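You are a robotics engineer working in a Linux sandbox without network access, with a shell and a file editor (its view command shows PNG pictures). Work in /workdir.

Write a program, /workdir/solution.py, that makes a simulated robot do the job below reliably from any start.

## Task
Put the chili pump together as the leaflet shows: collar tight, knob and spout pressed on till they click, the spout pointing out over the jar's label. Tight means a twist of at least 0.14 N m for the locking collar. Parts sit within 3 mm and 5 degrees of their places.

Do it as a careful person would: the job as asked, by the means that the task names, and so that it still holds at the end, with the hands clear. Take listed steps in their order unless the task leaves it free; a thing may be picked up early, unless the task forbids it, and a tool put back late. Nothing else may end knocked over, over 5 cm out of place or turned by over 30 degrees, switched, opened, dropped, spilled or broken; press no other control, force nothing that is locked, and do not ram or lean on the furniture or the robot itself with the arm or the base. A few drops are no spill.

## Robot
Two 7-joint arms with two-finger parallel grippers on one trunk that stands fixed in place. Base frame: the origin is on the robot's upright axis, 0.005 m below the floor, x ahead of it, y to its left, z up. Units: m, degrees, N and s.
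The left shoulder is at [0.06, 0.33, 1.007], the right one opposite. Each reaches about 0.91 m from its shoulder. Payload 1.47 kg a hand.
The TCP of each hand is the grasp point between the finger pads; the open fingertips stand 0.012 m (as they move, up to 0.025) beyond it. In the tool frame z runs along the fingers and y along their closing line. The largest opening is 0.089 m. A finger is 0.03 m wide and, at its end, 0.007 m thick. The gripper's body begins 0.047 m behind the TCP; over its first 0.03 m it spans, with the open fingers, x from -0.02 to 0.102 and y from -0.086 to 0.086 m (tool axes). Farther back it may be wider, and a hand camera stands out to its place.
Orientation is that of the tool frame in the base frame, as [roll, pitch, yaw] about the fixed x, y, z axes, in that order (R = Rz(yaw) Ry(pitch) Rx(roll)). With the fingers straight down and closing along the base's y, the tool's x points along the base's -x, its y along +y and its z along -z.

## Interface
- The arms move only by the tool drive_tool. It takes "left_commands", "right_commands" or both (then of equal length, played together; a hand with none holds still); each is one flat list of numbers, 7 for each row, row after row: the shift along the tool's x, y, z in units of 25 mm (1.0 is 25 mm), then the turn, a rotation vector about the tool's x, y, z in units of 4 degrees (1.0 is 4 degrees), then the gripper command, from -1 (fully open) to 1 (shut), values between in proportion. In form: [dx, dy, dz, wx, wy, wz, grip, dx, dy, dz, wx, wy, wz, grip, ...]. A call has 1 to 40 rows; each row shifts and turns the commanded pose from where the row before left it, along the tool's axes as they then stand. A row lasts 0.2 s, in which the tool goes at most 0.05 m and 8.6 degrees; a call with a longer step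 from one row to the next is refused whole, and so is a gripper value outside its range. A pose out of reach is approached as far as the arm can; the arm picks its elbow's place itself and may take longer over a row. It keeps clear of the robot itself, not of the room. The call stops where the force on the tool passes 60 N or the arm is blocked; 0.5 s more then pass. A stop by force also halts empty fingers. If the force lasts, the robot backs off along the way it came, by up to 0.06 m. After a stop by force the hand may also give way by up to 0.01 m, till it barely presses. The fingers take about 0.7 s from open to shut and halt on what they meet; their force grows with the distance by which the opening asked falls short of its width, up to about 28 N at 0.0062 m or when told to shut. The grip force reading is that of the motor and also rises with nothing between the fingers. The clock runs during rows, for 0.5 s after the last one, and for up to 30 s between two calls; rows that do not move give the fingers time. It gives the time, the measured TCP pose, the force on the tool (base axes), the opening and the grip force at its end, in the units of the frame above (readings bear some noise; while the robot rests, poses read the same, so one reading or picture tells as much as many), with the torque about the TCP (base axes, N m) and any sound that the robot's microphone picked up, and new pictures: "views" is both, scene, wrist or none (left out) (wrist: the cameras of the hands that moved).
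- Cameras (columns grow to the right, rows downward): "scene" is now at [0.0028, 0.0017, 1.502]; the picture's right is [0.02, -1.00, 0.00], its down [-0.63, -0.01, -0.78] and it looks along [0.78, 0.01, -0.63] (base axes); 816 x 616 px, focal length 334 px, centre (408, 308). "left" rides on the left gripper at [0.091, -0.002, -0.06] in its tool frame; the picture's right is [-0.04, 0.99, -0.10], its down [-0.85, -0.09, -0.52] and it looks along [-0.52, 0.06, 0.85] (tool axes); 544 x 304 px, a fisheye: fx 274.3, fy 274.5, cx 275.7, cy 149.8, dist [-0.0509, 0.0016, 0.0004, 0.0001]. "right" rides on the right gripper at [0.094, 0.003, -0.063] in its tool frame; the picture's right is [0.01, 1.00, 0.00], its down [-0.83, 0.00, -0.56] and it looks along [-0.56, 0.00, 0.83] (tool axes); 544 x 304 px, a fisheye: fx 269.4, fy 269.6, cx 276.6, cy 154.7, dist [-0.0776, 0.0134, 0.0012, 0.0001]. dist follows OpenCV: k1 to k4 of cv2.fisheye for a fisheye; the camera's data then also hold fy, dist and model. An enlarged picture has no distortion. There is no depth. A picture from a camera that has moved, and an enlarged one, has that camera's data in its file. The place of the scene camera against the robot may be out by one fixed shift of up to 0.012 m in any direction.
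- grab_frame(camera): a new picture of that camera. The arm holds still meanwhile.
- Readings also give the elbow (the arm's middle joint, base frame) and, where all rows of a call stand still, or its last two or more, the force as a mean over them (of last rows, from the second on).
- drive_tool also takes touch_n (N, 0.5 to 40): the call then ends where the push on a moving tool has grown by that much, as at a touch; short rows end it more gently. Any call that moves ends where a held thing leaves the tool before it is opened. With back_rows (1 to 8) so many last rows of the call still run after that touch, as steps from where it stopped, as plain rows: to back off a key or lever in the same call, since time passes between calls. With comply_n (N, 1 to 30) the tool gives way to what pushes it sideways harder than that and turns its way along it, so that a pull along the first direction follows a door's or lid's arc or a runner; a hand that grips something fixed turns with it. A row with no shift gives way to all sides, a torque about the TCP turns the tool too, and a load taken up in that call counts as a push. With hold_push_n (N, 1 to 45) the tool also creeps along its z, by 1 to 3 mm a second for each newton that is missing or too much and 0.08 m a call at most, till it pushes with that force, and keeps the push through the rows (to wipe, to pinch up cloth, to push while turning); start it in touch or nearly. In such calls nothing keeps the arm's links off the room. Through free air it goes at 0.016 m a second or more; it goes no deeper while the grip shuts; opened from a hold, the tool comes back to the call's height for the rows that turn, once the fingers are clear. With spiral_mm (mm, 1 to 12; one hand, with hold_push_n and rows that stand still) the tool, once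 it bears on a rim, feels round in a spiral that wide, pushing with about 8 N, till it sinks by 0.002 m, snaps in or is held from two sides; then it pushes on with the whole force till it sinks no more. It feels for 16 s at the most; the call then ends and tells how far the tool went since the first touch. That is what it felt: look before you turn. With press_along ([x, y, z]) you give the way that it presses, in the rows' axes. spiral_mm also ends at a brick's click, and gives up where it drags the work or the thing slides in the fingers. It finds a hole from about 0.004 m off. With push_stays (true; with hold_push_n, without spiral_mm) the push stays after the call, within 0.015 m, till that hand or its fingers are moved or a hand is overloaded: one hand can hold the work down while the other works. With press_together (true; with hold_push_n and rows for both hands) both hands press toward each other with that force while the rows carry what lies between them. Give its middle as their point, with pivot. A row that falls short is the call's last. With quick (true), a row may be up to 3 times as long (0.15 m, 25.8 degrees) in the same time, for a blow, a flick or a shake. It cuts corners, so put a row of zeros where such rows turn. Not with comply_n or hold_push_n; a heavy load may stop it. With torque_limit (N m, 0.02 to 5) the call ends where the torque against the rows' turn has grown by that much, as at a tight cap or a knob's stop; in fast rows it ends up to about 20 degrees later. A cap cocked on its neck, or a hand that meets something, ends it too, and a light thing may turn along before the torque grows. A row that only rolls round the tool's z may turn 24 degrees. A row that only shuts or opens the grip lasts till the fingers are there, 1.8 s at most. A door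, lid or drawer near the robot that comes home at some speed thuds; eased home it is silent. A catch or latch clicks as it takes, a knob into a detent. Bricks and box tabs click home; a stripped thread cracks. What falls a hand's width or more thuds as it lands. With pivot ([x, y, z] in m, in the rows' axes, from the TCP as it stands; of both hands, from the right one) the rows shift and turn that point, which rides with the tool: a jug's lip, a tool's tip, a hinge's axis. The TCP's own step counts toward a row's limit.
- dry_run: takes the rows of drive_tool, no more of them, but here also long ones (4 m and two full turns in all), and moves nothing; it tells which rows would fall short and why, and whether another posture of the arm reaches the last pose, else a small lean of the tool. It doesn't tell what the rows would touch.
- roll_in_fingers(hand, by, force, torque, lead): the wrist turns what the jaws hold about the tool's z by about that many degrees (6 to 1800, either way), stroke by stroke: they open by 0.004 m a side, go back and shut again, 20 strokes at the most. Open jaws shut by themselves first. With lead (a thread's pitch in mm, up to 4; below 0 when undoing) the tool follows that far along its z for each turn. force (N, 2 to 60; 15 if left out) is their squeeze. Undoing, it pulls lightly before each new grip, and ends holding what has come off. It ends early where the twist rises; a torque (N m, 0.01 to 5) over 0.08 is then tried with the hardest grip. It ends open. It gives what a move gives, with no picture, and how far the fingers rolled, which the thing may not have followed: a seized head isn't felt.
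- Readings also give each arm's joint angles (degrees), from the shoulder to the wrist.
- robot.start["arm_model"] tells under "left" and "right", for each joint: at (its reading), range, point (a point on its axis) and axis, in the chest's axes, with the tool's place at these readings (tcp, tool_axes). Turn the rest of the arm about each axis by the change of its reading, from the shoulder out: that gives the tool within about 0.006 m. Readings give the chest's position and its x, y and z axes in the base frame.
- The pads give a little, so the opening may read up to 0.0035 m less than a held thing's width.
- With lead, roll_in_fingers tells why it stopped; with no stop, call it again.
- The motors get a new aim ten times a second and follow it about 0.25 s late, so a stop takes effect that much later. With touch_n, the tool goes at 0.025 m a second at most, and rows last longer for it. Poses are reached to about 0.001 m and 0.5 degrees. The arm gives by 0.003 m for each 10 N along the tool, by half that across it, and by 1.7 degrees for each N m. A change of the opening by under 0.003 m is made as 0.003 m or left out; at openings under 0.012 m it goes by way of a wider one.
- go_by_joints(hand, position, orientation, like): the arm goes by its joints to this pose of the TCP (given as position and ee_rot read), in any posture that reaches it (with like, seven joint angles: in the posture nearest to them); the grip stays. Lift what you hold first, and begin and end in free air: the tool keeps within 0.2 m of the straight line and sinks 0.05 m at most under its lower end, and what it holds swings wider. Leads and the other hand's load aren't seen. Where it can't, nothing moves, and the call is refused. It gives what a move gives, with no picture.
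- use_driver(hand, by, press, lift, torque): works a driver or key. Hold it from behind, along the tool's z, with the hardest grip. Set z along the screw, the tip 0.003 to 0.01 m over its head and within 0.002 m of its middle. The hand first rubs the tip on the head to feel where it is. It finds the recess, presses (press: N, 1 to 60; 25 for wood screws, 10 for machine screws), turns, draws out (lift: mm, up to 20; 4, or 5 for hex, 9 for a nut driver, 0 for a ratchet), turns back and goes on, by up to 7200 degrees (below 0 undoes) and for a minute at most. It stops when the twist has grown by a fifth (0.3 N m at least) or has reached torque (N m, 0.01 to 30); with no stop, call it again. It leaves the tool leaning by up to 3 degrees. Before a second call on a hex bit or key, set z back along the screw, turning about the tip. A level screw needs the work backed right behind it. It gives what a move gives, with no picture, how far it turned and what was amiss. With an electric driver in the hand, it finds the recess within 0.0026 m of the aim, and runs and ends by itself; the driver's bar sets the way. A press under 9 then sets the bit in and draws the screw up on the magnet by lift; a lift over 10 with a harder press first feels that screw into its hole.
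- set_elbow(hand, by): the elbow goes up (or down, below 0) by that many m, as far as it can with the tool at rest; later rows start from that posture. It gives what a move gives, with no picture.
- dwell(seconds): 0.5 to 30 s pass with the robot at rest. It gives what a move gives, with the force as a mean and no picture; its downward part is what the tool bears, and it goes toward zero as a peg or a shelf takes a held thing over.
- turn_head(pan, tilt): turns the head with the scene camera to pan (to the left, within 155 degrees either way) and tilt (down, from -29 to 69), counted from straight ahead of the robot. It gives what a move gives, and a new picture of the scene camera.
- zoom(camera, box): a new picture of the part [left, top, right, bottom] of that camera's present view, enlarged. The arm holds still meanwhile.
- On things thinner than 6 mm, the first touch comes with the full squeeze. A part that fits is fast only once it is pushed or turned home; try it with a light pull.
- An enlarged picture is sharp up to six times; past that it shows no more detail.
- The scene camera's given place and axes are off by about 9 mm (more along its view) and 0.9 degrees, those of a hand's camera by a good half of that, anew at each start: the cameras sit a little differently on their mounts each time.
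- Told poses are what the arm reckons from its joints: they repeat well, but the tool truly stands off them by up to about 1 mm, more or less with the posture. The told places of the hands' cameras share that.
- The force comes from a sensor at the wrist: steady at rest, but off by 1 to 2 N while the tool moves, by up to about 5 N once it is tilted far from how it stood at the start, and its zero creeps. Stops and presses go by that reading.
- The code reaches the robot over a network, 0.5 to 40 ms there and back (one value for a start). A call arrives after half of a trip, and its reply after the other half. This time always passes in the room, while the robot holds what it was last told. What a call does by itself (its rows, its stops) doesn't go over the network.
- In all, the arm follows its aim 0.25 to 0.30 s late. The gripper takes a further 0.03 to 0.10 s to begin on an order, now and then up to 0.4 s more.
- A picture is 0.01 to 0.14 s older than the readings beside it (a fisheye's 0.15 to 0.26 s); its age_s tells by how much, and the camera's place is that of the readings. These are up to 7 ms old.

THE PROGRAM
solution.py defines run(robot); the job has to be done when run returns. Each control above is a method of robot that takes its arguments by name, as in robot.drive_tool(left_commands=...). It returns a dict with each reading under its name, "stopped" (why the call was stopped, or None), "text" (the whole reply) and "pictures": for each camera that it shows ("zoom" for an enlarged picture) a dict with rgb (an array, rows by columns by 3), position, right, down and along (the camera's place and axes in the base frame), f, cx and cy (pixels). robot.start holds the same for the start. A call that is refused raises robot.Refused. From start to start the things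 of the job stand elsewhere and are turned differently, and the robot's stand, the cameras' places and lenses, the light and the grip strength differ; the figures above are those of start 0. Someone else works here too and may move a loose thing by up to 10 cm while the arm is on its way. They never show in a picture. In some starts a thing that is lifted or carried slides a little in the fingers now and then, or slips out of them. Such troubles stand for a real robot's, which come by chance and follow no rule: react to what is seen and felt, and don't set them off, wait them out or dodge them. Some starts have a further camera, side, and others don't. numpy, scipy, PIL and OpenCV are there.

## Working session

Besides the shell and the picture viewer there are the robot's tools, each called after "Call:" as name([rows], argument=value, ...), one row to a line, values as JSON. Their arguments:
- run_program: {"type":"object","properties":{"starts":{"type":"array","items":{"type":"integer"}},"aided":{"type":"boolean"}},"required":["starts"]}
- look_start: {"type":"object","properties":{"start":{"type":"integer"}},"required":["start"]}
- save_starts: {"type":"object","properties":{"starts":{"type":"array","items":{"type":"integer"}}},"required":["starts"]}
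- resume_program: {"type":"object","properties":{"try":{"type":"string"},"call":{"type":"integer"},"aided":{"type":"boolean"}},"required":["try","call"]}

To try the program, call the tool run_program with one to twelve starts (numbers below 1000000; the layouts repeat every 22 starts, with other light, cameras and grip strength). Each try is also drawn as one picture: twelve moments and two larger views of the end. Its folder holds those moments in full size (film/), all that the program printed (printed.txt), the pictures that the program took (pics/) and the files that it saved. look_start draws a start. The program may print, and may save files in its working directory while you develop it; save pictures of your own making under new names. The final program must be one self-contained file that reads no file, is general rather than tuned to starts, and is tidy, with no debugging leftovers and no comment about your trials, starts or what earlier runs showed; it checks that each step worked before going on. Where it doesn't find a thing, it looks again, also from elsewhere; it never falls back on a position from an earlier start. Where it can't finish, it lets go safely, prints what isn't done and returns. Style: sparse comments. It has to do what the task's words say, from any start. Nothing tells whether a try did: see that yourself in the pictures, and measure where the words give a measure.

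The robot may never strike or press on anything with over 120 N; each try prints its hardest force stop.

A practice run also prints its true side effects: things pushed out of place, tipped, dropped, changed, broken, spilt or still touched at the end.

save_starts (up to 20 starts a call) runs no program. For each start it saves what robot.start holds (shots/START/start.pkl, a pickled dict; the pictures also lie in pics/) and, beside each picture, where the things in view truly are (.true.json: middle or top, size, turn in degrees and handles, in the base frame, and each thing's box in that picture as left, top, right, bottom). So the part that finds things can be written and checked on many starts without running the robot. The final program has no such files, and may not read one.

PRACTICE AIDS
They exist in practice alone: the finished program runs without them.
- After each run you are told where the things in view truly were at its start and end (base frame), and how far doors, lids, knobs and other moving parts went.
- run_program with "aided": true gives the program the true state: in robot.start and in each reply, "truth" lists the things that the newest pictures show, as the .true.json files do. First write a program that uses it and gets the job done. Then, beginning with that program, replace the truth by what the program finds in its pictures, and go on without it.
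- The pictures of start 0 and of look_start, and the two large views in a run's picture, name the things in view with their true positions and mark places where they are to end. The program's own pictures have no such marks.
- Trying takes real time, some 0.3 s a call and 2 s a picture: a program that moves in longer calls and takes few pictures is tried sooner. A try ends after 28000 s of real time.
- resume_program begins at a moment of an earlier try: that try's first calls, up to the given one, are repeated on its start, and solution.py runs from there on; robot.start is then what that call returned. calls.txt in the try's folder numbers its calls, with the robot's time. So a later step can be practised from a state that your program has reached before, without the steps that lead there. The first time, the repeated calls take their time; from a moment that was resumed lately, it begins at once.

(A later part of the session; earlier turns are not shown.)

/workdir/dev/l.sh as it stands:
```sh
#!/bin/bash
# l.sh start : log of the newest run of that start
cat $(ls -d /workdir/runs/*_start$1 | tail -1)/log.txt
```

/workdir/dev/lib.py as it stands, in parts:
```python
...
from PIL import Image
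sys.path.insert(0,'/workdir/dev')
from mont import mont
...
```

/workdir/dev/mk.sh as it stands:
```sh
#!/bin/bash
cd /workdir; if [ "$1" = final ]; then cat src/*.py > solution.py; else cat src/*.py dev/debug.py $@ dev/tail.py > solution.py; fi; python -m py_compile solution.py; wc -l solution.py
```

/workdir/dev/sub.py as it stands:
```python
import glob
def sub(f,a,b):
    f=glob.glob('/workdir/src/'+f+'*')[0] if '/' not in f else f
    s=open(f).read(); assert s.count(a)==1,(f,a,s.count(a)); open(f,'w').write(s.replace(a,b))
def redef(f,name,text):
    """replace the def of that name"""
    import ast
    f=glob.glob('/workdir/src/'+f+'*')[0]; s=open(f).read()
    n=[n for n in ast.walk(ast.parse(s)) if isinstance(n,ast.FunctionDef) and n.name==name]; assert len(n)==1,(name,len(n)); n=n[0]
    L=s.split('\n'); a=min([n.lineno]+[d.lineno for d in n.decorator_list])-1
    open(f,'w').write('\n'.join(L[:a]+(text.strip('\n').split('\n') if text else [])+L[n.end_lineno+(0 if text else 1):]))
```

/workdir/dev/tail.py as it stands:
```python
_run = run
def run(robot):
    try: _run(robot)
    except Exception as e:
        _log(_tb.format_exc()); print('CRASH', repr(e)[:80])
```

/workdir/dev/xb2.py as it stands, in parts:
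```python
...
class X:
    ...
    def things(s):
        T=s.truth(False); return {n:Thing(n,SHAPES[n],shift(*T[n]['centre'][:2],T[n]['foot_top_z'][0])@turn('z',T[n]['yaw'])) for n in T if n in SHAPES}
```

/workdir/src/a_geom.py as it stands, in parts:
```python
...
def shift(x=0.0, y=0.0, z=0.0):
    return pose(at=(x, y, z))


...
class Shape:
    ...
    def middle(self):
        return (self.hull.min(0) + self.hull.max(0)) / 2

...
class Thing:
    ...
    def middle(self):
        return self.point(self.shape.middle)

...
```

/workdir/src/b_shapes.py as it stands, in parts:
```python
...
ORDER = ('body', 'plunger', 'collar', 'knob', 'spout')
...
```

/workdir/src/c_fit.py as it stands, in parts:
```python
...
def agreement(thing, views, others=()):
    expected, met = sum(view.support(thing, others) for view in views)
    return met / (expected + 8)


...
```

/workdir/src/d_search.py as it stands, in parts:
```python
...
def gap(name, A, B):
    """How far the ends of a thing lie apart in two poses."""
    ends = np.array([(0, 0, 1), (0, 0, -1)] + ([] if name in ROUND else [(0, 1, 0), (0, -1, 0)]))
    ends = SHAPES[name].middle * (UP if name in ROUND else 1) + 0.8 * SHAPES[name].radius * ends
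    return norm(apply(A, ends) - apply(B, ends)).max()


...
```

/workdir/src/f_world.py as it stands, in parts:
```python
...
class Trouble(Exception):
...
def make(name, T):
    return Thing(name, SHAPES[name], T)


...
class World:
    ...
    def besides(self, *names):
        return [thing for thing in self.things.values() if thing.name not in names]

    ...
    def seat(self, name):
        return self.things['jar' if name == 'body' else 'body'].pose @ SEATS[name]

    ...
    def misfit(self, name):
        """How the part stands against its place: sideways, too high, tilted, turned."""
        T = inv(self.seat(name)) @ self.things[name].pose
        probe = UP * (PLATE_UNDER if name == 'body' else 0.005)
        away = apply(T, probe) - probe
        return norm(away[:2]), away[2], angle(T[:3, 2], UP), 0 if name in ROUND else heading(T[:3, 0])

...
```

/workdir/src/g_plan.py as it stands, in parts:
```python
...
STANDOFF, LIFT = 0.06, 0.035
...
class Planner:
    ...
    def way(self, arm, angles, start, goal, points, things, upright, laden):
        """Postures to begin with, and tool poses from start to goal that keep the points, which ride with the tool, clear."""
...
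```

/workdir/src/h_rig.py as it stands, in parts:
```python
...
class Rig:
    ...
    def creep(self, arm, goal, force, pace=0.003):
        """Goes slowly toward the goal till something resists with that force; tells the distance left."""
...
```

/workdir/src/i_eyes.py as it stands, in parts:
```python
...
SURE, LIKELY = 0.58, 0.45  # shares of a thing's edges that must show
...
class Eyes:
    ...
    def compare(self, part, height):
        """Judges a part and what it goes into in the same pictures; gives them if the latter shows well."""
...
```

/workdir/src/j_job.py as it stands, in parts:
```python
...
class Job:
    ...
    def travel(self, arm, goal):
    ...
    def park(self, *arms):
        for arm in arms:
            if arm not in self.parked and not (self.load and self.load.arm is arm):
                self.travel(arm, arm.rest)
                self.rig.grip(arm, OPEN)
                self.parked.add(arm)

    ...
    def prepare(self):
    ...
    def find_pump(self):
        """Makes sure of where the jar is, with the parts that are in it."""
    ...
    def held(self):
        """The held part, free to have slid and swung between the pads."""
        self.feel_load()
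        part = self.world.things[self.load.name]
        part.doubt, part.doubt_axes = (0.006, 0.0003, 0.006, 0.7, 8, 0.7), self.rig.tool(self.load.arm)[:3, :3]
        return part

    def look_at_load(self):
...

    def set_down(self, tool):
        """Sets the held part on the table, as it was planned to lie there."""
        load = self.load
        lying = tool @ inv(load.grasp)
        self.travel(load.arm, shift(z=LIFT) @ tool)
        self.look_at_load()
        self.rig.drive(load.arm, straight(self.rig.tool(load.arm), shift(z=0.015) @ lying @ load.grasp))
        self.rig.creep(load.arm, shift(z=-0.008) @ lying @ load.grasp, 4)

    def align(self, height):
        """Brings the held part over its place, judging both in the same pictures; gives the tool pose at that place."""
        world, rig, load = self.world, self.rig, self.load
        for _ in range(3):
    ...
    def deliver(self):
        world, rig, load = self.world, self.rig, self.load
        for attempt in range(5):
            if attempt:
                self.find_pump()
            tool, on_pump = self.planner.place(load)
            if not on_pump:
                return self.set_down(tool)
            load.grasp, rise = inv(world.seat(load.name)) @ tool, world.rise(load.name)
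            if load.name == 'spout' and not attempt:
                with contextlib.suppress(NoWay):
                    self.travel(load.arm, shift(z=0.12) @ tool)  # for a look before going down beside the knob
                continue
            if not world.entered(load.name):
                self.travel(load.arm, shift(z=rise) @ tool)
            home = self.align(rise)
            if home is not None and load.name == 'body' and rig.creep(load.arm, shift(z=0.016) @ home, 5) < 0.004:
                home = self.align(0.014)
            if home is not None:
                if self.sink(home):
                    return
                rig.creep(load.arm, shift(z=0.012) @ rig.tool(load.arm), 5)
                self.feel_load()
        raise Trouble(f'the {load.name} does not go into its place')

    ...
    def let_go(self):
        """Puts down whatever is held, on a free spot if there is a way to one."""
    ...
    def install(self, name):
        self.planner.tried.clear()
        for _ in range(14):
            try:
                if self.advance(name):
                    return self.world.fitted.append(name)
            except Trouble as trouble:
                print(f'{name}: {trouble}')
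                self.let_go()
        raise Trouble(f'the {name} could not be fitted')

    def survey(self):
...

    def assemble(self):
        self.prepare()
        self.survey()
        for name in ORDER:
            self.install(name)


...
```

```bash
cd /workdir && dev/l.sh 5 | grep "blocked" | cut -c150-330; cat > /tmp/e.py <<'E'
import sys; sys.path.insert(0,'/workdir/dev')
from sub import *
redef('j','set_down','''
    def set_down(self, tool):
        """Sets the held part on the table, unless it has shifted in the fingers on the way."""
        load = self.load
        self.travel(load.arm, shift(z=LIFT) @ tool)
        expected = self.world.things[load.name].pose
        self.look_at_load()
        if gap(load.name, expected, self.world.things[load.name].pose) > 0.01:
            return False
        self.rig.creep(load.arm, shift(z=-0.015) @ tool, 4)
        return True
''')
sub('j','''            if not on_pump:
                return self.set_down(tool)
''','''            if not on_pump:
                if self.set_down(tool):
                    return
                continue
''')
sub('j',"(0.006, 0.0003, 0.006, 0.7, 8, 0.7)","(0.006, 0.0003, 0.006, 0.7, 5, 0.7)")
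redef('j','assemble','''
    def inspect(self):
        """With the hands clear, strikes off the parts that are seen not to sit as they should."""
        world, wrong = self.world, []
        self.park(*self.rig.arms)
        self.find_pump()
        for name in ORDER[2:]:
            part = make(name, world.seat(name))
            views = self.eyes.compare(part, part.shape.middle[2])
            world.things[name] = part
            sideways, high, tilt, yaw = np.abs(world.misfit(name))
            if not views or agreement(part, views, world.besides()) < LIKELY or max(sideways, high) > 0.003 or yaw > 5:
                wrong.append(name)
        world.fitted = [name for name in world.fitted if name not in wrong]

    def assemble(self):
        self.prepare()
        self.survey()
        for name in ORDER:
            self.install(name)
        self.inspect()
''')
sub('j',"sideways, high, tilt, yaw = np.abs(","sideways, high, _, yaw = np.abs(")
sub('j','''            except Trouble as trouble:
                print(f'{name}: {trouble}')
                self.let_go()
        raise Trouble(f'the {name} could not be fitted')''','''            except Trouble as trouble:
                reason = trouble
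                self.let_go()
        raise Trouble(reason)''')
sub('j','''        self.planner.tried.clear()
''','''        reason = f'the {name} does not go home'
        self.planner.tried.clear()
''')
E
python /tmp/e.py; cat > dev/s.sh <<'E'
#!/bin/bash
# s.sh RUN : short summary of each start of that run
for d in $(ls -d /workdir/runs/$1_start* | sort -V); do echo "== $(basename $d) $(tail -1 $d/printed.txt) adv=$(grep -c 'advance ->' $d/log.txt) wall=$(grep -o 'WALL [0-9.]*' $d/log.txt | sort | head -1)"; grep -E "TROUBLE|leant|thud|crack|NOWAY|Error|by force" $d/log.txt | sed -E 's/\. ([lr]) .* w [0-9.]+/\1/; s/  +/ /g' | cut -c1-150 | awk '{k=$0; sub(/^ *[0-9.]+/,"",k); if(c[k]++<2) print}' | head -${2:-8}; done
E
chmod +x dev/s.sh; dev/mk.sh
```

```text
d in row 10 (right hand): the arm was blocked (hand on something outside)
2095 solution.py
```

Call:
run_program(starts=[0,1,2,3,4,6,7,8], aided=true)

```text
start 0: the program ran to its end; ended at 673 s after 529 calls; force stops 0; side effects: none; picture: runs/034_start0/film.png
truly, at the start (base frame, m): pump jar middle [0.643, 0.178, 0.808], turned 117.0 degrees; pump body middle [0.649, -0.017, 0.836], turned -94.0 degrees; pump plunger middle [0.686, -0.109, 0.805], turned -11.0 degrees; locking collar middle [0.55, -0.161, 0.765], turned 146.0 degrees; plunger knob middle [0.6, -0.224, 0.757], turned 2.0 degrees; pump spout middle [0.699, -0.229, 0.758], turned -84.0 degrees
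truly, at the end (base frame, m): pump jar middle [0.651, 0.173, 0.808], turned 117.0 degrees; pump body middle [0.651, 0.173, 0.843], turned 116.0 degrees; pump plunger middle [0.629, 0.162, 0.924], turned 0.0 degrees; locking collar middle [0.629, 0.162, 0.92], turned 151.0 degrees; plunger knob middle [0.629, 0.162, 0.974], turned -33.0 degrees; pump spout middle [0.71, 0.202, 0.911], turned 116.0 degrees
The pump is put together.

start 1: the program ran to its end; ended at 572 s after 497 calls; force stops 0; side effects: none; picture: runs/034_start1/film.png
truly, at the start (base frame, m): pump jar middle [0.674, 0.216, 0.797], turned 154.0 degrees; pump body middle [0.695, -0.015, 0.825], turned 93.0 degrees; pump plunger middle [0.691, -0.096, 0.794], turned 169.0 degrees; locking collar middle [0.569, -0.004, 0.754], turned 104.0 degrees; plunger knob middle [0.584, -0.14, 0.756], turned -34.0 degrees; pump spout middle [0.714, -0.251, 0.743], turned 159.0 degrees
truly, at the end (base frame, m): pump jar middle [0.674, 0.216, 0.797], turned 153.0 degrees; pump body middle [0.675, 0.216, 0.832], turned 153.0 degrees; pump plunger middle [0.663, 0.194, 0.913], turned -174.0 degrees; locking collar middle [0.663, 0.194, 0.909], turned 123.0 degrees; plunger knob middle [0.663, 0.194, 0.963], turned -1.0 degrees; pump spout middle [0.705, 0.273, 0.9], turned 152.0 degrees
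The pump is put together.

start 2: the program ran to its end; ended at 1951 s after 1442 calls; force stops 0; side effects: none; picture: runs/034_start2/film.png
truly, at the start (base frame, m): pump jar middle [0.688, 0.164, 0.808], turned -40.0 degrees; pump body middle [0.66, 0.007, 0.837], turned 94.0 degrees; pump plunger middle [0.718, -0.089, 0.806], turned 130.0 degrees; locking collar middle [0.628, -0.095, 0.765], turned 15.0 degrees; plunger knob middle [0.553, -0.007, 0.757], turned 130.0 degrees; pump spout middle [0.705, -0.184, 0.764], turned -92.0 degrees
truly, at the end (base frame, m): pump jar middle [0.684, 0.164, 0.808], turned -40.0 degrees; pump body middle [0.683, 0.164, 0.844], turned -40.0 degrees; pump plunger middle [0.702, 0.182, 0.938], turned 151.0 degrees; locking collar middle [0.628, -0.095, 0.765], turned 15.0 degrees; plunger knob middle [0.553, -0.007, 0.757], turned 130.0 degrees; pump spout middle [0.705, -0.184, 0.764], turned -92.0 degrees
Stopped: no hand can bring the plunger to the pump.
Not done: plunger, collar, knob, spout.

start 3: the program ran to its end; ended at 706 s after 546 calls; force stops 0; side effects: none; picture: runs/034_start3/film.png
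truly, at the start (base frame, m): pump jar middle [0.618, 0.017, 0.803], turned 100.0 degrees; pump body middle [0.59, -0.163, 0.831], turned 68.0 degrees; pump plunger middle [0.618, -0.277, 0.8], turned -96.0 degrees; locking collar middle [0.512, -0.245, 0.76], turned -152.0 degrees; plunger knob middle [0.482, -0.298, 0.762], turned -166.0 degrees; pump spout middle [0.594, -0.413, 0.753], turned -118.0 degrees; pump parts board middle [0.581, -0.245, 0.758], turned -108.0 degrees
truly, at the end (base frame, m): pump jar middle [0.619, 0.018, 0.803], turned 101.0 degrees; pump body middle [0.619, 0.017, 0.838], turned 101.0 degrees; pump plunger middle [0.594, 0.013, 0.919], turned -71.0 degrees; locking collar middle [0.595, 0.013, 0.915], turned -120.0 degrees; plunger knob middle [0.594, 0.013, 0.969], turned 174.0 degrees; pump spout middle [0.683, 0.029, 0.906], turned 100.0 degrees
The pump is put together.

start 4: the program ran to its end; ended at 844 s after 586 calls; force stops 0; side effects: none; picture: runs/034_start4/film.png
truly, at the start (base frame, m): pump jar middle [0.715, 0.149, 0.805], turned 136.0 degrees; pump body middle [0.695, -0.054, 0.834], turned -155.0 degrees; pump plunger middle [0.744, -0.171, 0.803], turned -25.0 degrees; locking collar middle [0.687, -0.178, 0.762], turned 142.0 degrees; plunger knob middle [0.612, -0.253, 0.764], turned 85.0 degrees; pump spout middle [0.705, -0.301, 0.756], turned -146.0 degrees; pump parts board middle [0.7, -0.147, 0.76], turned -94.0 degrees
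truly, at the end (base frame, m): pump jar middle [0.727, 0.159, 0.805], turned 137.0 degrees; pump body middle [0.727, 0.159, 0.841], turned 137.0 degrees; pump plunger middle [0.71, 0.141, 0.922], turned 38.0 degrees; locking collar middle [0.71, 0.141, 0.917], turned 129.0 degrees; plunger knob middle [0.71, 0.141, 0.971], turned 101.0 degrees; pump spout middle [0.771, 0.207, 0.908], turned 137.0 degrees
The pump is put together.

start 6: the program ran to its end; ended at 104 s after 107 calls; force stops 0; side effects: none; picture: runs/034_start6/film.png
truly, at the start (base frame, m): pump jar middle [0.659, 0.2, 0.801], turned -153.0 degrees; pump body middle [0.646, -0.005, 0.829], turned 105.0 degrees; pump plunger middle [0.695, -0.071, 0.798], turned 125.0 degrees; locking collar middle [0.73, -0.124, 0.758], turned 29.0 degrees; plunger knob middle [0.523, -0.188, 0.75], turned 76.0 degrees; pump spout middle [0.649, -0.153, 0.757], turned -33.0 degrees; pump parts board middle [0.65, -0.05, 0.756], turned -91.0 degrees
truly, at the end (base frame, m): pump jar middle [0.659, 0.2, 0.801], turned -153.0 degrees; pump body middle [0.646, -0.005, 0.829], turned 105.0 degrees; pump plunger middle [0.695, -0.071, 0.798], turned 125.0 degrees; locking collar middle [0.73, -0.124, 0.758], turned 29.0 degrees; plunger knob middle [0.523, -0.188, 0.75], turned 76.0 degrees; pump spout middle [0.649, -0.153, 0.757], turned -33.0 degrees
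Stopped: the label was not seen.
Not done: body, plunger, collar, knob, spout.

start 7: the program ran to its end; ended at 755 s after 557 calls; force stops 0; side effects: none; picture: runs/034_start7/film.png
truly, at the start (base frame, m): pump jar middle [0.638, 0.122, 0.805], turned -135.0 degrees; pump body middle [0.616, -0.068, 0.833], turned 103.0 degrees; pump plunger middle [0.684, -0.142, 0.802], turned 7.0 degrees; locking collar middle [0.738, -0.136, 0.759], turned -7.0 degrees; plunger knob middle [0.601, -0.193, 0.764], turned -100.0 degrees; pump spout middle [0.731, -0.228, 0.754], turned -10.0 degrees; pump parts board middle [0.636, -0.129, 0.76], turned -81.0 degrees
truly, at the end (base frame, m): pump jar middle [0.638, 0.122, 0.805], turned -135.0 degrees; pump body middle [0.639, 0.122, 0.84], turned 45.0 degrees; pump plunger middle [0.622, 0.14, 0.921], turned 8.0 degrees; locking collar middle [0.622, 0.14, 0.917], turned 35.0 degrees; plunger knob middle [0.622, 0.14, 0.971], turned -68.0 degrees; pump spout middle [0.732, -0.229, 0.753], turned -9.0 degrees; pump parts board middle [0.633, -0.128, 0.76], turned -80.0 degrees
Stopped: there is no clear way.
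Not done: spout.

start 8: the program ran to its end; ended at 503 s after 460 calls; force stops 0; side effects: none; picture: runs/034_start8/film.png
truly, at the start (base frame, m): pump jar middle [0.527, 0.41, 0.807], turned -163.0 degrees; pump body middle [0.571, 0.248, 0.836], turned -74.0 degrees; pump plunger middle [0.646, 0.158, 0.805], turned -151.0 degrees; locking collar middle [0.722, 0.125, 0.759], turned 45.0 degrees; plunger knob middle [0.626, 0.104, 0.766], turned -1.0 degrees; pump spout middle [0.694, 0.029, 0.753], turned 97.0 degrees; pump parts board middle [0.597, 0.166, 0.762], turned -76.0 degrees
truly, at the end (base frame, m): pump jar middle [0.527, 0.409, 0.807], turned -163.0 degrees; pump body middle [0.528, 0.409, 0.843], turned -163.0 degrees; pump plunger middle [0.535, 0.385, 0.924], turned -134.0 degrees; locking collar middle [0.535, 0.385, 0.919], turned 69.0 degrees; plunger knob middle [0.535, 0.385, 0.973], turned -29.0 degrees; pump spout middle [0.694, 0.029, 0.753], turned 97.0 degrees
Stopped: no hand can bring the spout to the pump.
Not done: spout.
```

```bash
cd /workdir && cat dev/s.sh && dev/s.sh 034 | cut -c1-220 | head -150; wc -l src/*
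```

```text
#!/bin/bash
# s.sh RUN : short summary of each start of that run
for d in $(ls -d /workdir/runs/$1_start* | sort -V); do echo "== $(basename $d) $(tail -1 $d/printed.txt) adv=$(grep -c 'advance ->' $d/log.txt) wall=$(grep -o 'WALL [0-9.]*' $d/log.txt | sort | head -1)"; grep -E "TROUBLE|leant|thud|crack|NOWAY|Error|by force" $d/log.txt | sed -E 's/\. ([lr]) .* w [0-9.]+/\1/; s/  +/ /g' | cut -c1-150 | awk '{k=$0; sub(/^ *[0-9.]+/,"",k); if(c[k]++<2) print}' | head -${2:-8}; done
== 034_start0 The pump is put together. adv=13 wall=
== 034_start1 The pump is put together. adv=13 wall=
== 034_start2 Not done: plunger, collar, knob, spout. adv=3 wall=WALL 0.033
 272.4 TROUBLE in pick no hand can bring the plunger to the pump
 397.3 TROUBLE in advance the plunger was not found
 524.5 TROUBLE in advance the plunger was not found
 651.3 TROUBLE in pick no hand can bring the plunger to the pump
== 034_start3 The pump is put together. adv=13 wall=WALL 0.050
 539.2 TROUBLE in travel the spout is not in the fingers
 623.5 TROUBLE in travel the spout is not in the fingers
== 034_start4 The pump is put together. adv=12 wall=WALL 0.064
 220.5 TROUBLE in sink the body is not in the fingers
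== 034_start6 Not done: body, plunger, collar, knob, spout. adv=0 wall=
== 034_start7 Not done: spout. adv=10 wall=
 229.6 TROUBLE in advance the grip is not as wide as the part
 556.0 NOWAY w066
 556.0 TROUBLE in travel there is no clear way
 598.3 NOWAY w071
 598.3 TROUBLE in travel there is no clear way
 598.3 NOWAY w071
 630.2 NOWAY w073
 641.7 NOWAY w075
== 034_start8 Not done: spout. adv=10 wall=
 409.9 TROUBLE in pick no hand can bring the spout to the pump
 409.9 TROUBLE in pick no hand can bring the spout to the pump
   254 src/a_geom.py
   112 src/b_shapes.py
   134 src/c_fit.py
    98 src/d_search.py
   117 src/e_arm.py
   131 src/f_world.py
   310 src/g_plan.py
   143 src/h_rig.py
   214 src/i_eyes.py
   498 src/j_job.py
  2011 total
```

```bash
cd /workdir && cat src/j_job.py
```

```text
# ---------------------------------------------------------------- the job

TIGHT = 0.24  # N m, safely over what is asked
PITCH = 0.002
# A part that comes to rest higher than this above its place bears on a rim.
CAUGHT = {'body': 0.0025, 'plunger': 0.0492, 'collar': 0.008, 'knob': 0.007, 'spout': 0.007}


class Load:
    def __init__(self, arm, name, grasp, width):
        self.arm, self.name, self.grasp, self.width = arm, name, grasp, width


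class Job:
    def __init__(self, robot):
        self.rig, self.world = Rig(robot), World()
        self.eyes, self.planner = Eyes(self.rig, self.world), Planner(self.world, self.rig.arms)
        self.load = None
        self.parked = set(self.rig.arms)
        self.tight = False

    # ------------------------------------------------------------ getting about

    def travel(self, arm, goal):
        rig, load = self.rig, self.load
        other = next(other for other in rig.arms if other is not arm)
        self.park(other)
        self.parked.discard(arm)
        things = [*self.world.besides(load and load.name), rig.links(other),
                  Thing('gripper', rig.gripper(other).shape, rig.tool(other))]
        points = rig.gripper(arm).points
        if load:
            points = np.vstack([points, apply(inv(load.grasp), SHAPES[load.name].points)])
        upright = load.grasp if load and load.name == 'body' else DOWN
        postures, tools = self.planner.way(arm, rig.reading(arm, 'joint angles'), rig.tool(arm), goal, points, things, upright, bool(load))
        rig.swing_elbow(arm, postures)
        time = np.linspace(0, 1, len(tools) // 3 + 2)
        stopped = rig.drive(arm, tools[np.round((len(tools) - 1) * time ** 2 * (3 - 2 * time)).astype(int)])
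        self.feel_load()
        if stopped:
            raise Trouble(stopped)
        if norm(rig.tool(arm)[:3, 3] - goal[:3, 3]) > 0.002:
            rig.move(arm, goal)

    def park(self, *arms):
        for arm in arms:
            if arm not in self.parked and not (self.load and self.load.arm is arm):
                self.travel(arm, arm.rest)
                self.rig.grip(arm, OPEN)
                self.parked.add(arm)

    def watch(self, point):
        """Lets both hands rest with their cameras facing a point."""
        for arm in self.rig.arms:
            inward, tools = -np.sign(arm.shoulder[1]) * np.array([0, 0.04, 0.08]), []
            for y, lean in itertools.product(inward, range(0, 31, 5)):
                place = arm.shoulder + REST + (0, y, 0)
                tools += list(shift(*place) @ turn('z', heading(point - place)) @ turn('y', -lean) @ DOWN @ spins(range(0, 360, 5)))
            tools = np.array(tools)
            cameras, (_, wrists, *_, rolls) = tools @ self.rig.mounts[arm.name], arm.posture(tools)
            cost = (arm.strain(tools) + (angle(cameras[:, :3, 2], point - cameras[:, :3, 3]) / 12) ** 2
                    + 10 * (rolls * arm.posture(arm.rest)[5] < 0) + 20 * np.abs(tools[:, 1, 3] - arm.shoulder[1])
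                    + 200 * np.maximum(ARM_RADIUS + 0.035 - inside(self.world.walls, wrists), 0))
            arm.rest = tools[cost.argmin()]
            self.parked.discard(arm)
            self.park(arm)

    def prepare(self):
        rig, eyes = self.rig, self.eyes
        for arm in rig.arms:
            self.parked.discard(arm)
            self.park(arm)
            if not eyes.calibrate_hand(arm):
                rig.move(arm, arm.rest @ turn('y', 20))
                eyes.calibrate_hand(arm)
                rig.move(arm, arm.rest)
        for y in (0, 0.3, -0.3):
            rig.turn_head(np.mean([arm.shoulder for arm in rig.arms], axis=0) + (0.6, y, -0.2))
            if eyes.find_board():
                middle = self.world.things['board'].at * [1, 0.5, 1] + 0.08 * UP
                rig.turn_head(middle * [1, 0, 1])
                eyes.find_table()
                self.watch(middle)
                if eyes.match_cameras():
                    return
        raise Trouble('the parts board was not found')

    # ------------------------------------------------------------ keeping track of things

    def peek(self, point):
        """Brings a free hand's camera over a point."""
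        options = []
        for arm in self.rig.arms if not self.load else ():
            toward = turn('z', heading(point - arm.shoulder))
            for lean, spin in itertools.product((0, 20, 40), spins(range(-135, 136, 45))):
                turned = toward @ turn('y', -lean) @ DOWN @ spin
                camera = turned @ self.rig.mounts[arm.name]
                tool = shift(*point - camera[:3, 3] - 0.42 * camera[:3, 2]) @ turned
                options.append((arm.strain(tool) + angle(camera[:3, 2], -UP) / 10, arm, tool))
        for cost, arm, tool in sorted(options, key=lambda option: option[0])[:3]:
            if np.isfinite(cost):
                with contextlib.suppress(Trouble):
                    return self.travel(arm, tool)

    def searches(self, name, hint):
        """Ever wider searches: near the hint, on top of the jar, all over the table, and from above."""
        world, seek = self.world, self.eyes.seek
        hint, board = np.r_[hint[:2], world.level], world.things.get('board')
        yield from (seek(name, hint, 0.17 + 2 * SHAPES[name].radius, usual) for usual in (True, False))
        if 'jar' in world.things:
            top = world.things['jar'].point((0, 0, JAR_HEIGHT + 0.003))
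            yield from (seek(name, top, 0.12, usual, top[2] - 0.02 * (name == 'body')) for usual in (False, True))
        for place, usual in itertools.product(((0.05, -0.4, 0), (0.05, 0.45, 0), (0.35, 0, 0)), (True, False)):
            yield seek(name, (board.at if board else hint) + place, 0.25, usual)
        for thing in (world.things[other] for other in ('jar', 'board') if other in world.things):
            behind = thing.at + 0.08 * unit(thing.at * [1, 1, 0])
            self.peek(behind)
            yield from (seek(name, behind, 0.2, usual) for usual in (True, False))

    def discover(self, name, hint, patience=None):
        best = (0, None)
        for guess in itertools.islice(self.searches(name, hint), patience):
            best = max(best, guess, key=lambda guess: guess[0])
            if best[0] > SURE:
                break
        return best[1] if best[0] > LIKELY else None

    def find(self, name):
        """Makes sure of where a loose thing is now."""
        world = self.world
        if self.eyes.confirm(name):
            return
        self.park(*self.rig.arms)
        if self.eyes.confirm(name):
            return
        thing = self.discover(name, (world.things.pop(name, None) or world.things['board']).middle)
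        if not thing:
            raise Trouble(f'the {name} was not found')
        world.things[name] = thing

    def find_jar(self):
        self.find('jar')
        for side in (0.15, -0.15, 0):
            if self.eyes.read_label():
                return
            self.peek(self.world.things['jar'].point((0, side, 0)))
        del self.world.things['jar']
        raise Trouble('the label was not seen')

    def find_pump(self):
        """Makes sure of where the jar is, with the parts that are in it."""
        world, eyes = self.world, self.eyes
        if not eyes.confirm('body' if world.fitted else 'jar'):
            self.park(*self.rig.arms)
            if not world.fitted:
                self.find_jar()
            elif not eyes.confirm('body'):
                last = {part: world.things.pop(part) for part in ('jar', *world.fitted)}
                pump = self.discover('pump', last['jar'].at)
                world.things.update(last)
                if not pump:
                    raise Trouble('the jar was not found')
                world.things['body'] = make('body', pump.pose @ SEATS['body'])
        world.reseat()

    # ------------------------------------------------------------ holding

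    def feel_load(self):
        load = self.load
        if load:
            self.world.things[load.name] = make(load.name, self.rig.tool(load.arm) @ inv(load.grasp))
            if self.rig.width(load.arm) < min(load.width - 0.005, 0.012):
                self.load = None
                raise Trouble(f'the {load.name} is not in the fingers')

    def held(self):
        """The held part, free to have slid and swung between the pads."""
        self.feel_load()
        part = self.world.things[self.load.name]
        part.doubt, part.doubt_axes = (0.006, 0.0003, 0.006, 0.7, 5, 0.7), self.rig.tool(self.load.arm)[:3, :3]
        return part

    def look_at_load(self):
        load, part = self.load, self.held()
        tool, views, best = self.rig.tool(load.arm), self.eyes.close_views(part), (0, None)
        pads = tool @ shift(z=fingertip(load.width) - 0.012)
        for swung in sorted(range(-90, 91, 10), key=abs):
            guess = copy.copy(part)
            guess.pose = pads @ turn('y', swung) @ inv(pads) @ part.pose
            score = trial(guess, views, self.world.besides(), (0.012, 0.006, 0.003, 0.0015, 0.0008)[part.name != 'body':])
            best = max(best, (score, guess), key=lambda guess: guess[0])
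            if score > SURE:
                break
        if best[0] > LIKELY:
            load.grasp = inv(best[1].pose) @ tool
        self.feel_load()

    def close_on(self, arm, tool, width):
        if self.rig.creep(arm, tool, 5) > 0.0035:
            self.withdraw(arm, width)
            raise Trouble('the fingers met something on their way')
        self.rig.grip(arm, 0)
        if not -0.0045 < self.rig.width(arm) - width < 0.0025:
            self.withdraw(arm, width)
            raise Trouble('the grip is not as wide as the part')

    def withdraw(self, arm, width):
        self.rig.grip(arm, max(width, self.rig.width(arm) - 0.008) + SPARE)
        self.load = None
        self.rig.drive(arm, straight(self.rig.tool(arm), backed(self.rig.tool(arm)), 0.012))

    def take(self, name):
        world, rig = self.world, self.rig
        for _ in range(4):
            choice, planned = self.planner.pick(name), world.things[name].pose
            arm, tool, width = choice.arm, choice.tools[0], choice.width
            grasp = inv(planned) @ tool
            self.planner.tried.append(tool)
            rig.grip(arm, width + SPARE)
            self.travel(arm, backed(tool))
            for thing in world.besides(name, 'leaflet', *world.fitted):
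                if thing.distance(tool[None, :3, 3])[0] < 0.06:
                    self.eyes.confirm(thing.name)
            self.find(name)
            world.rest_on_table(name)
            tool = world.things[name].pose @ grasp
            if gap(name, planned, world.things[name].pose) < 0.01 and np.isfinite(self.planner.tightness(name, tool, width, 0.15)):
                rig.move(arm, backed(tool, 0.035))
                self.close_on(arm, tool, width)
                self.load = Load(arm, name, grasp, width)
                return
        raise Trouble(f'the {name} cannot be gripped')

    def lift(self):
        load, part = self.load, self.held()
        if load.name != 'body' or not self.world.entered('body'):
            self.rig.drive(load.arm, straight(self.rig.tool(load.arm), lifted(part) @ load.grasp, 0.008, 3))
        self.look_at_load()

    def set_down(self, tool):
        """Sets the held part on the table, unless it has shifted in the fingers on the way."""
        load = self.load
        self.travel(load.arm, shift(z=LIFT) @ tool)
        expected = self.world.things[load.name].pose
        self.look_at_load()
        if gap(load.name, expected, self.world.things[load.name].pose) > 0.01:
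            return False
        self.rig.creep(load.arm, shift(z=-0.015) @ tool, 4)
        return True

    def align(self, height):
        """Brings the held part over its place, judging both in the same pictures; gives the tool pose at that place."""
        world, rig, load = self.world, self.rig, self.load
        for _ in range(3):
            part = self.held()
            views = self.eyes.compare(part, ENTRY[load.name])
            if not views:
                return None
            if agreement(part, views, world.besides()) > LIKELY:
                load.grasp = inv(part.pose) @ rig.tool(load.arm)
            else:
                self.look_at_load()
            home = world.seat(load.name) @ load.grasp
            hover = shift(z=height) @ home
            if load.name in ('collar', 'knob'):
                rod = world.things['plunger']
                rod.doubt = (0.0003, 0.0003, 0.002, 0.7, 0.7, 0)
                trial(rod, views, world.besides(), (0.002, 0.001, 0.0005))
                hover = shift(*(rod.point(0.1 * UP) - world.seat('knob')[:3, 3])[:2]) @ hover
            error = offset(hover, rig.tool(load.arm))
            if norm(error[:2]) > 0.0004 or np.degrees(norm(error[3:])) > 0.6:
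                rig.drive(load.arm, straight(rig.tool(load.arm), hover))
            if norm(error[:2]) < 0.0015 and np.degrees(norm(error[3:])) < 2:
                return home

    def sink(self, home):
        """Lowers the held part into its place, feeling for the way in where it bears on a rim."""
        rig, arm, name = self.rig, self.load.arm, self.load.name
        unloaded = rig.reading(arm, 'force')
        for attempt in range(3):
            if attempt:
                rig.push(arm, 8, spiral_mm=3)
                home = shift(*(rig.tool(arm) - home)[:2, 3]) @ home
            rig.creep(arm, shift(z=-0.009) @ home, 3.5, 0.002)
            self.feel_load()
            high = (rig.tool(arm) - home)[2, 3]
            if high < -0.006:
                break
            if high < CAUGHT[name]:
                if name in ('plunger', 'spout'):
                    self.bear(arm, name, home, unloaded)
                return True
        return False

    def bear(self, arm, name, home, unloaded):
        """Pushes a part down, ever harder, till it is home. Side force is eased off, and a part that sticks is rocked."""
        rig, force, stalls = self.rig, 13, 0
        phases = np.linspace(0, 4 * np.pi, 11)
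        rocking = np.diff(np.c_[np.cos(phases), np.sin(phases), 0 * phases] * np.sin(phases / 4)[:, None], axis=0)
        while stalls < 3 and (name == 'plunger' or not rig.clicked):
            tool = rig.tool(arm)
            high, side = (tool - home)[2, 3], (rig.reading(arm, 'force') - unloaded)[:2]
            if high < (0.0015 if name == 'plunger' else -0.006):
                break
            steps = np.c_[0 * rocking, np.radians(0.7 * stalls + (name == 'plunger')) * rocking]
            steps += np.r_[np.clip(0.0003 * side, -0.002, 0.002), -0.005 * stalls, 0.7 * offset(home, tool)[3:]] / len(steps)
            rig.push(arm, force, steps @ np.kron(np.eye(2), tool[:3, :3]),
                     pivot=apply(inv(home), self.world.seat(name)[:3, 3]).tolist())
            sunk = (tool - rig.tool(arm))[2, 3]
            stalls += force == 45 and sunk < 0.001
            force = min(force + 8 * (sunk < 0.005), 45)
        rig.push(arm, max(1, unloaded[2] + 1))

    def deliver(self):
        world, rig, load = self.world, self.rig, self.load
        for attempt in range(5):
            if attempt:
                self.find_pump()
            tool, on_pump = self.planner.place(load)
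            if not on_pump:
                if self.set_down(tool):
                    return
                continue
            load.grasp, rise = inv(world.seat(load.name)) @ tool, world.rise(load.name)
            if load.name == 'spout' and not attempt:
                with contextlib.suppress(NoWay):
                    self.travel(load.arm, shift(z=0.12) @ tool)  # for a look before going down beside the knob
                continue
            if not world.entered(load.name):
                self.travel(load.arm, shift(z=rise) @ tool)
            home = self.align(rise)
            if home is not None and load.name == 'body' and rig.creep(load.arm, shift(z=0.016) @ home, 5) < 0.004:
                home = self.align(0.014)
            if home is not None:
                if self.sink(home):
                    return
                rig.creep(load.arm, shift(z=0.012) @ rig.tool(load.arm), 5)
                self.feel_load()
        raise Trouble(f'the {load.name} does not go into its place')

    # ------------------------------------------------------------ making fast

    def stroke(self, name, sweeps):
        """The best grasp for turning a part by one of the sweeps, and that sweep."""
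        starts, grasps, choices = twins(name, self.world.things[name].pose), grasps_of(name), {}
        for arm, (sweep, extra) in itertools.product(self.rig.arms, sweeps.items()):
            stages = [self.planner.options(arm, name, starts @ spin, grasps, 0, extra)
                      for spin in spins(np.linspace(0, sweep, int(abs(sweep)) // 30 + 2))]
            stages[0].cost = np.mean([stage.cost for stage in stages], axis=0)
            choices[self.planner.choose(arm, name, stages[0])] = sweep
        best = best_of(choices, f'no hand can turn the {name}')
        return best.arm, inv(self.world.things[name].pose) @ best.tools[0], best.width, choices[best]

    def tighten(self):
        """Screws the collar down, then nips it up. Bearing on it keeps the jar from turning along."""
        world, rig = self.world, self.rig
        high, snug, self.tight = world.misfit('collar')[1], False, False
        collar = world.things['collar'] = make('collar', shift(z=high) @ world.seat('collar'))
        arm, grasp, width, sweep = self.stroke('collar', {-165: 0, -105: 0.4, -60: 1, -30: 3})
        rig.grip(arm, width + SPARE)
        self.travel(arm, backed(collar.pose @ grasp))
        for _ in range(int(2000 / -sweep)):
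            if self.tight or not self.eyes.confirm('body'):
                break
            collar.pose = pose(collar.pose[:3, :3], world.seat('collar')[:3, 3] + high * UP)
            unloaded, zero = rig.reading(arm, 'force'), rig.torque(arm, collar.at)
            self.close_on(arm, collar.pose @ grasp, width)
            if snug:
                for _ in range(14):
                    rig.twist(arm, collar.at, -2, 16)
                    if rig.torque(arm, collar.at) - zero > TIGHT:
                        self.tight = True
                        break
                snug = False
            else:
                snug = rig.twist(arm, collar.at, sweep, 10, torque_limit=0.12)
                high = max(high + sweep / 360 * PITCH, 0)
            rig.push(arm, max(1, unloaded[2] + 1))
            rig.grip(arm, width + SPARE)
            rig.twist(arm, collar.at, wrap(heading((collar.pose @ grasp @ inv(rig.tool(arm)))[:3, 0])))
        self.withdraw(arm, width)

    def press(self, name):
        """Presses a part home with the shut fingertips."""
        world, rig, planner = self.world, self.rig, self.planner
        crown = {'plunger': (0, 0, 0.1), 'knob': (0, 0, 0.023), 'spout': (0, -0.011, 0.061)}[name]
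        pokes = Grasps([(shift(*crown) @ spin @ turn('y', tilt) @ DOWN @ shift(z=-fingertip(0)), -SPARE, abs(tilt) / 15)
                        for tilt in range(-28, 29, 7) for spin in spins(range(0, 360, 30))])
        part, high = levelled(world.things[name].pose), world.misfit(name)[1]
        best = best_of([planner.choose(arm, name, planner.options(arm, name, part[None], pokes, 0.025)) for arm in rig.arms],
                       f'no hand can press the {name}')
        arm, poke = best.arm, inv(part) @ best.tools[0]
        rig.clicked = False
        rig.grip(arm, 0)
        self.travel(arm, shift(z=0.025) @ levelled(world.things[name].pose) @ poke)
        if self.eyes.confirm(name):
            touching, unloaded = levelled(world.things[name].pose) @ poke, rig.reading(arm, 'force')
            rig.move(arm, shift(z=0.008) @ touching)
            rig.creep(arm, shift(z=-0.01) @ touching, 4)
            self.bear(arm, name, shift(z=-high) @ rig.tool(arm), unloaded)
            rig.drive(arm, straight(rig.tool(arm), shift(z=0.04) @ rig.tool(arm), 0.008))

    # ------------------------------------------------------------ the steps

    def advance(self, name):
        """Does the next thing that a part needs; tells whether it needs nothing more."""
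        world = self.world
        self.find_pump()
        self.find(name)
        if world.entered(name):
            self.eyes.compare(world.things[name], SHAPES[name].middle[2])
        sideways, high, tilt, yaw = world.misfit(name)
        fast = {'collar': self.tight, 'knob': self.rig.clicked, 'spout': self.rig.clicked}.get(name, True)
        askew = {'body': max(sideways, high) > 0.003 or max(tilt, abs(yaw)) > 3, 'spout': not fast and abs(yaw) > 2.5}
        if not world.entered(name) or askew.get(name):
            self.rig.clicked = False
            self.take(name)
            self.lift()
            self.deliver()
            self.feel_load()
            self.withdraw(self.load.arm, self.load.width)
        elif name == 'body' or fast and high < 0.002:
            return True
        elif name == 'collar':
            self.tighten()
        else:
            self.press(name)
        return False

    def let_go(self):
        """Puts down whatever is held, on a free spot if there is a way to one."""
        with contextlib.suppress(Trouble):
            if self.load and not self.world.entered(self.load.name):
                self.set_down(self.planner.lay_aside(self.load))
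        if self.load:
            arm, width = self.load.arm, self.load.width
            self.rig.creep(arm, shift(z=self.world.level - self.rig.tool(arm)[2, 3]) @ self.rig.tool(arm), 4)
            with contextlib.suppress(Trouble):
                self.feel_load()
            self.withdraw(arm, width)

    def install(self, name):
        reason = f'the {name} does not go home'
        self.planner.tried.clear()
        for _ in range(14):
            try:
                if self.advance(name):
                    return self.world.fitted.append(name)
            except Trouble as trouble:
                reason = trouble
                self.let_go()
        raise Trouble(reason)

    def survey(self):
        world = self.world
        for name in ('body', 'jar', 'leaflet', *ORDER[1:]):
            thing = self.discover(name, world.things['board'].at, 2)
            if thing:
                world.things[name] = thing
            if thing and name == 'jar':
                self.watch((thing.middle + world.things['board'].middle) / 2 + 0.04 * UP)
                self.eyes.match_cameras()
        self.find_jar()

    def inspect(self):
        """With the hands clear, strikes off the parts that are seen not to sit as they should."""
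        world, wrong = self.world, []
        self.park(*self.rig.arms)
        self.find_pump()
        for name in ORDER[2:]:
            part = make(name, world.seat(name))
            views = self.eyes.compare(part, part.shape.middle[2])
            world.things[name] = part
            sideways, high, _, yaw = np.abs(world.misfit(name))
            if not views or agreement(part, views, world.besides()) < LIKELY or max(sideways, high) > 0.003 or yaw > 5:
                wrong.append(name)
        world.fitted = [name for name in world.fitted if name not in wrong]

    def assemble(self):
        self.prepare()
        self.survey()
        for name in ORDER:
            self.install(name)
        self.inspect()


def run(robot):
    job = Job(robot)
    try:
        job.assemble()
    except Trouble as trouble:
        print(f'Stopped: {trouble}.')
    with contextlib.suppress(Trouble):
        job.park(*job.rig.arms)
    missing = [name for name in ORDER if name not in job.world.fitted]
    print('Not done: ' + ', '.join(missing) + '.' if missing else 'The pump is put together.')
```

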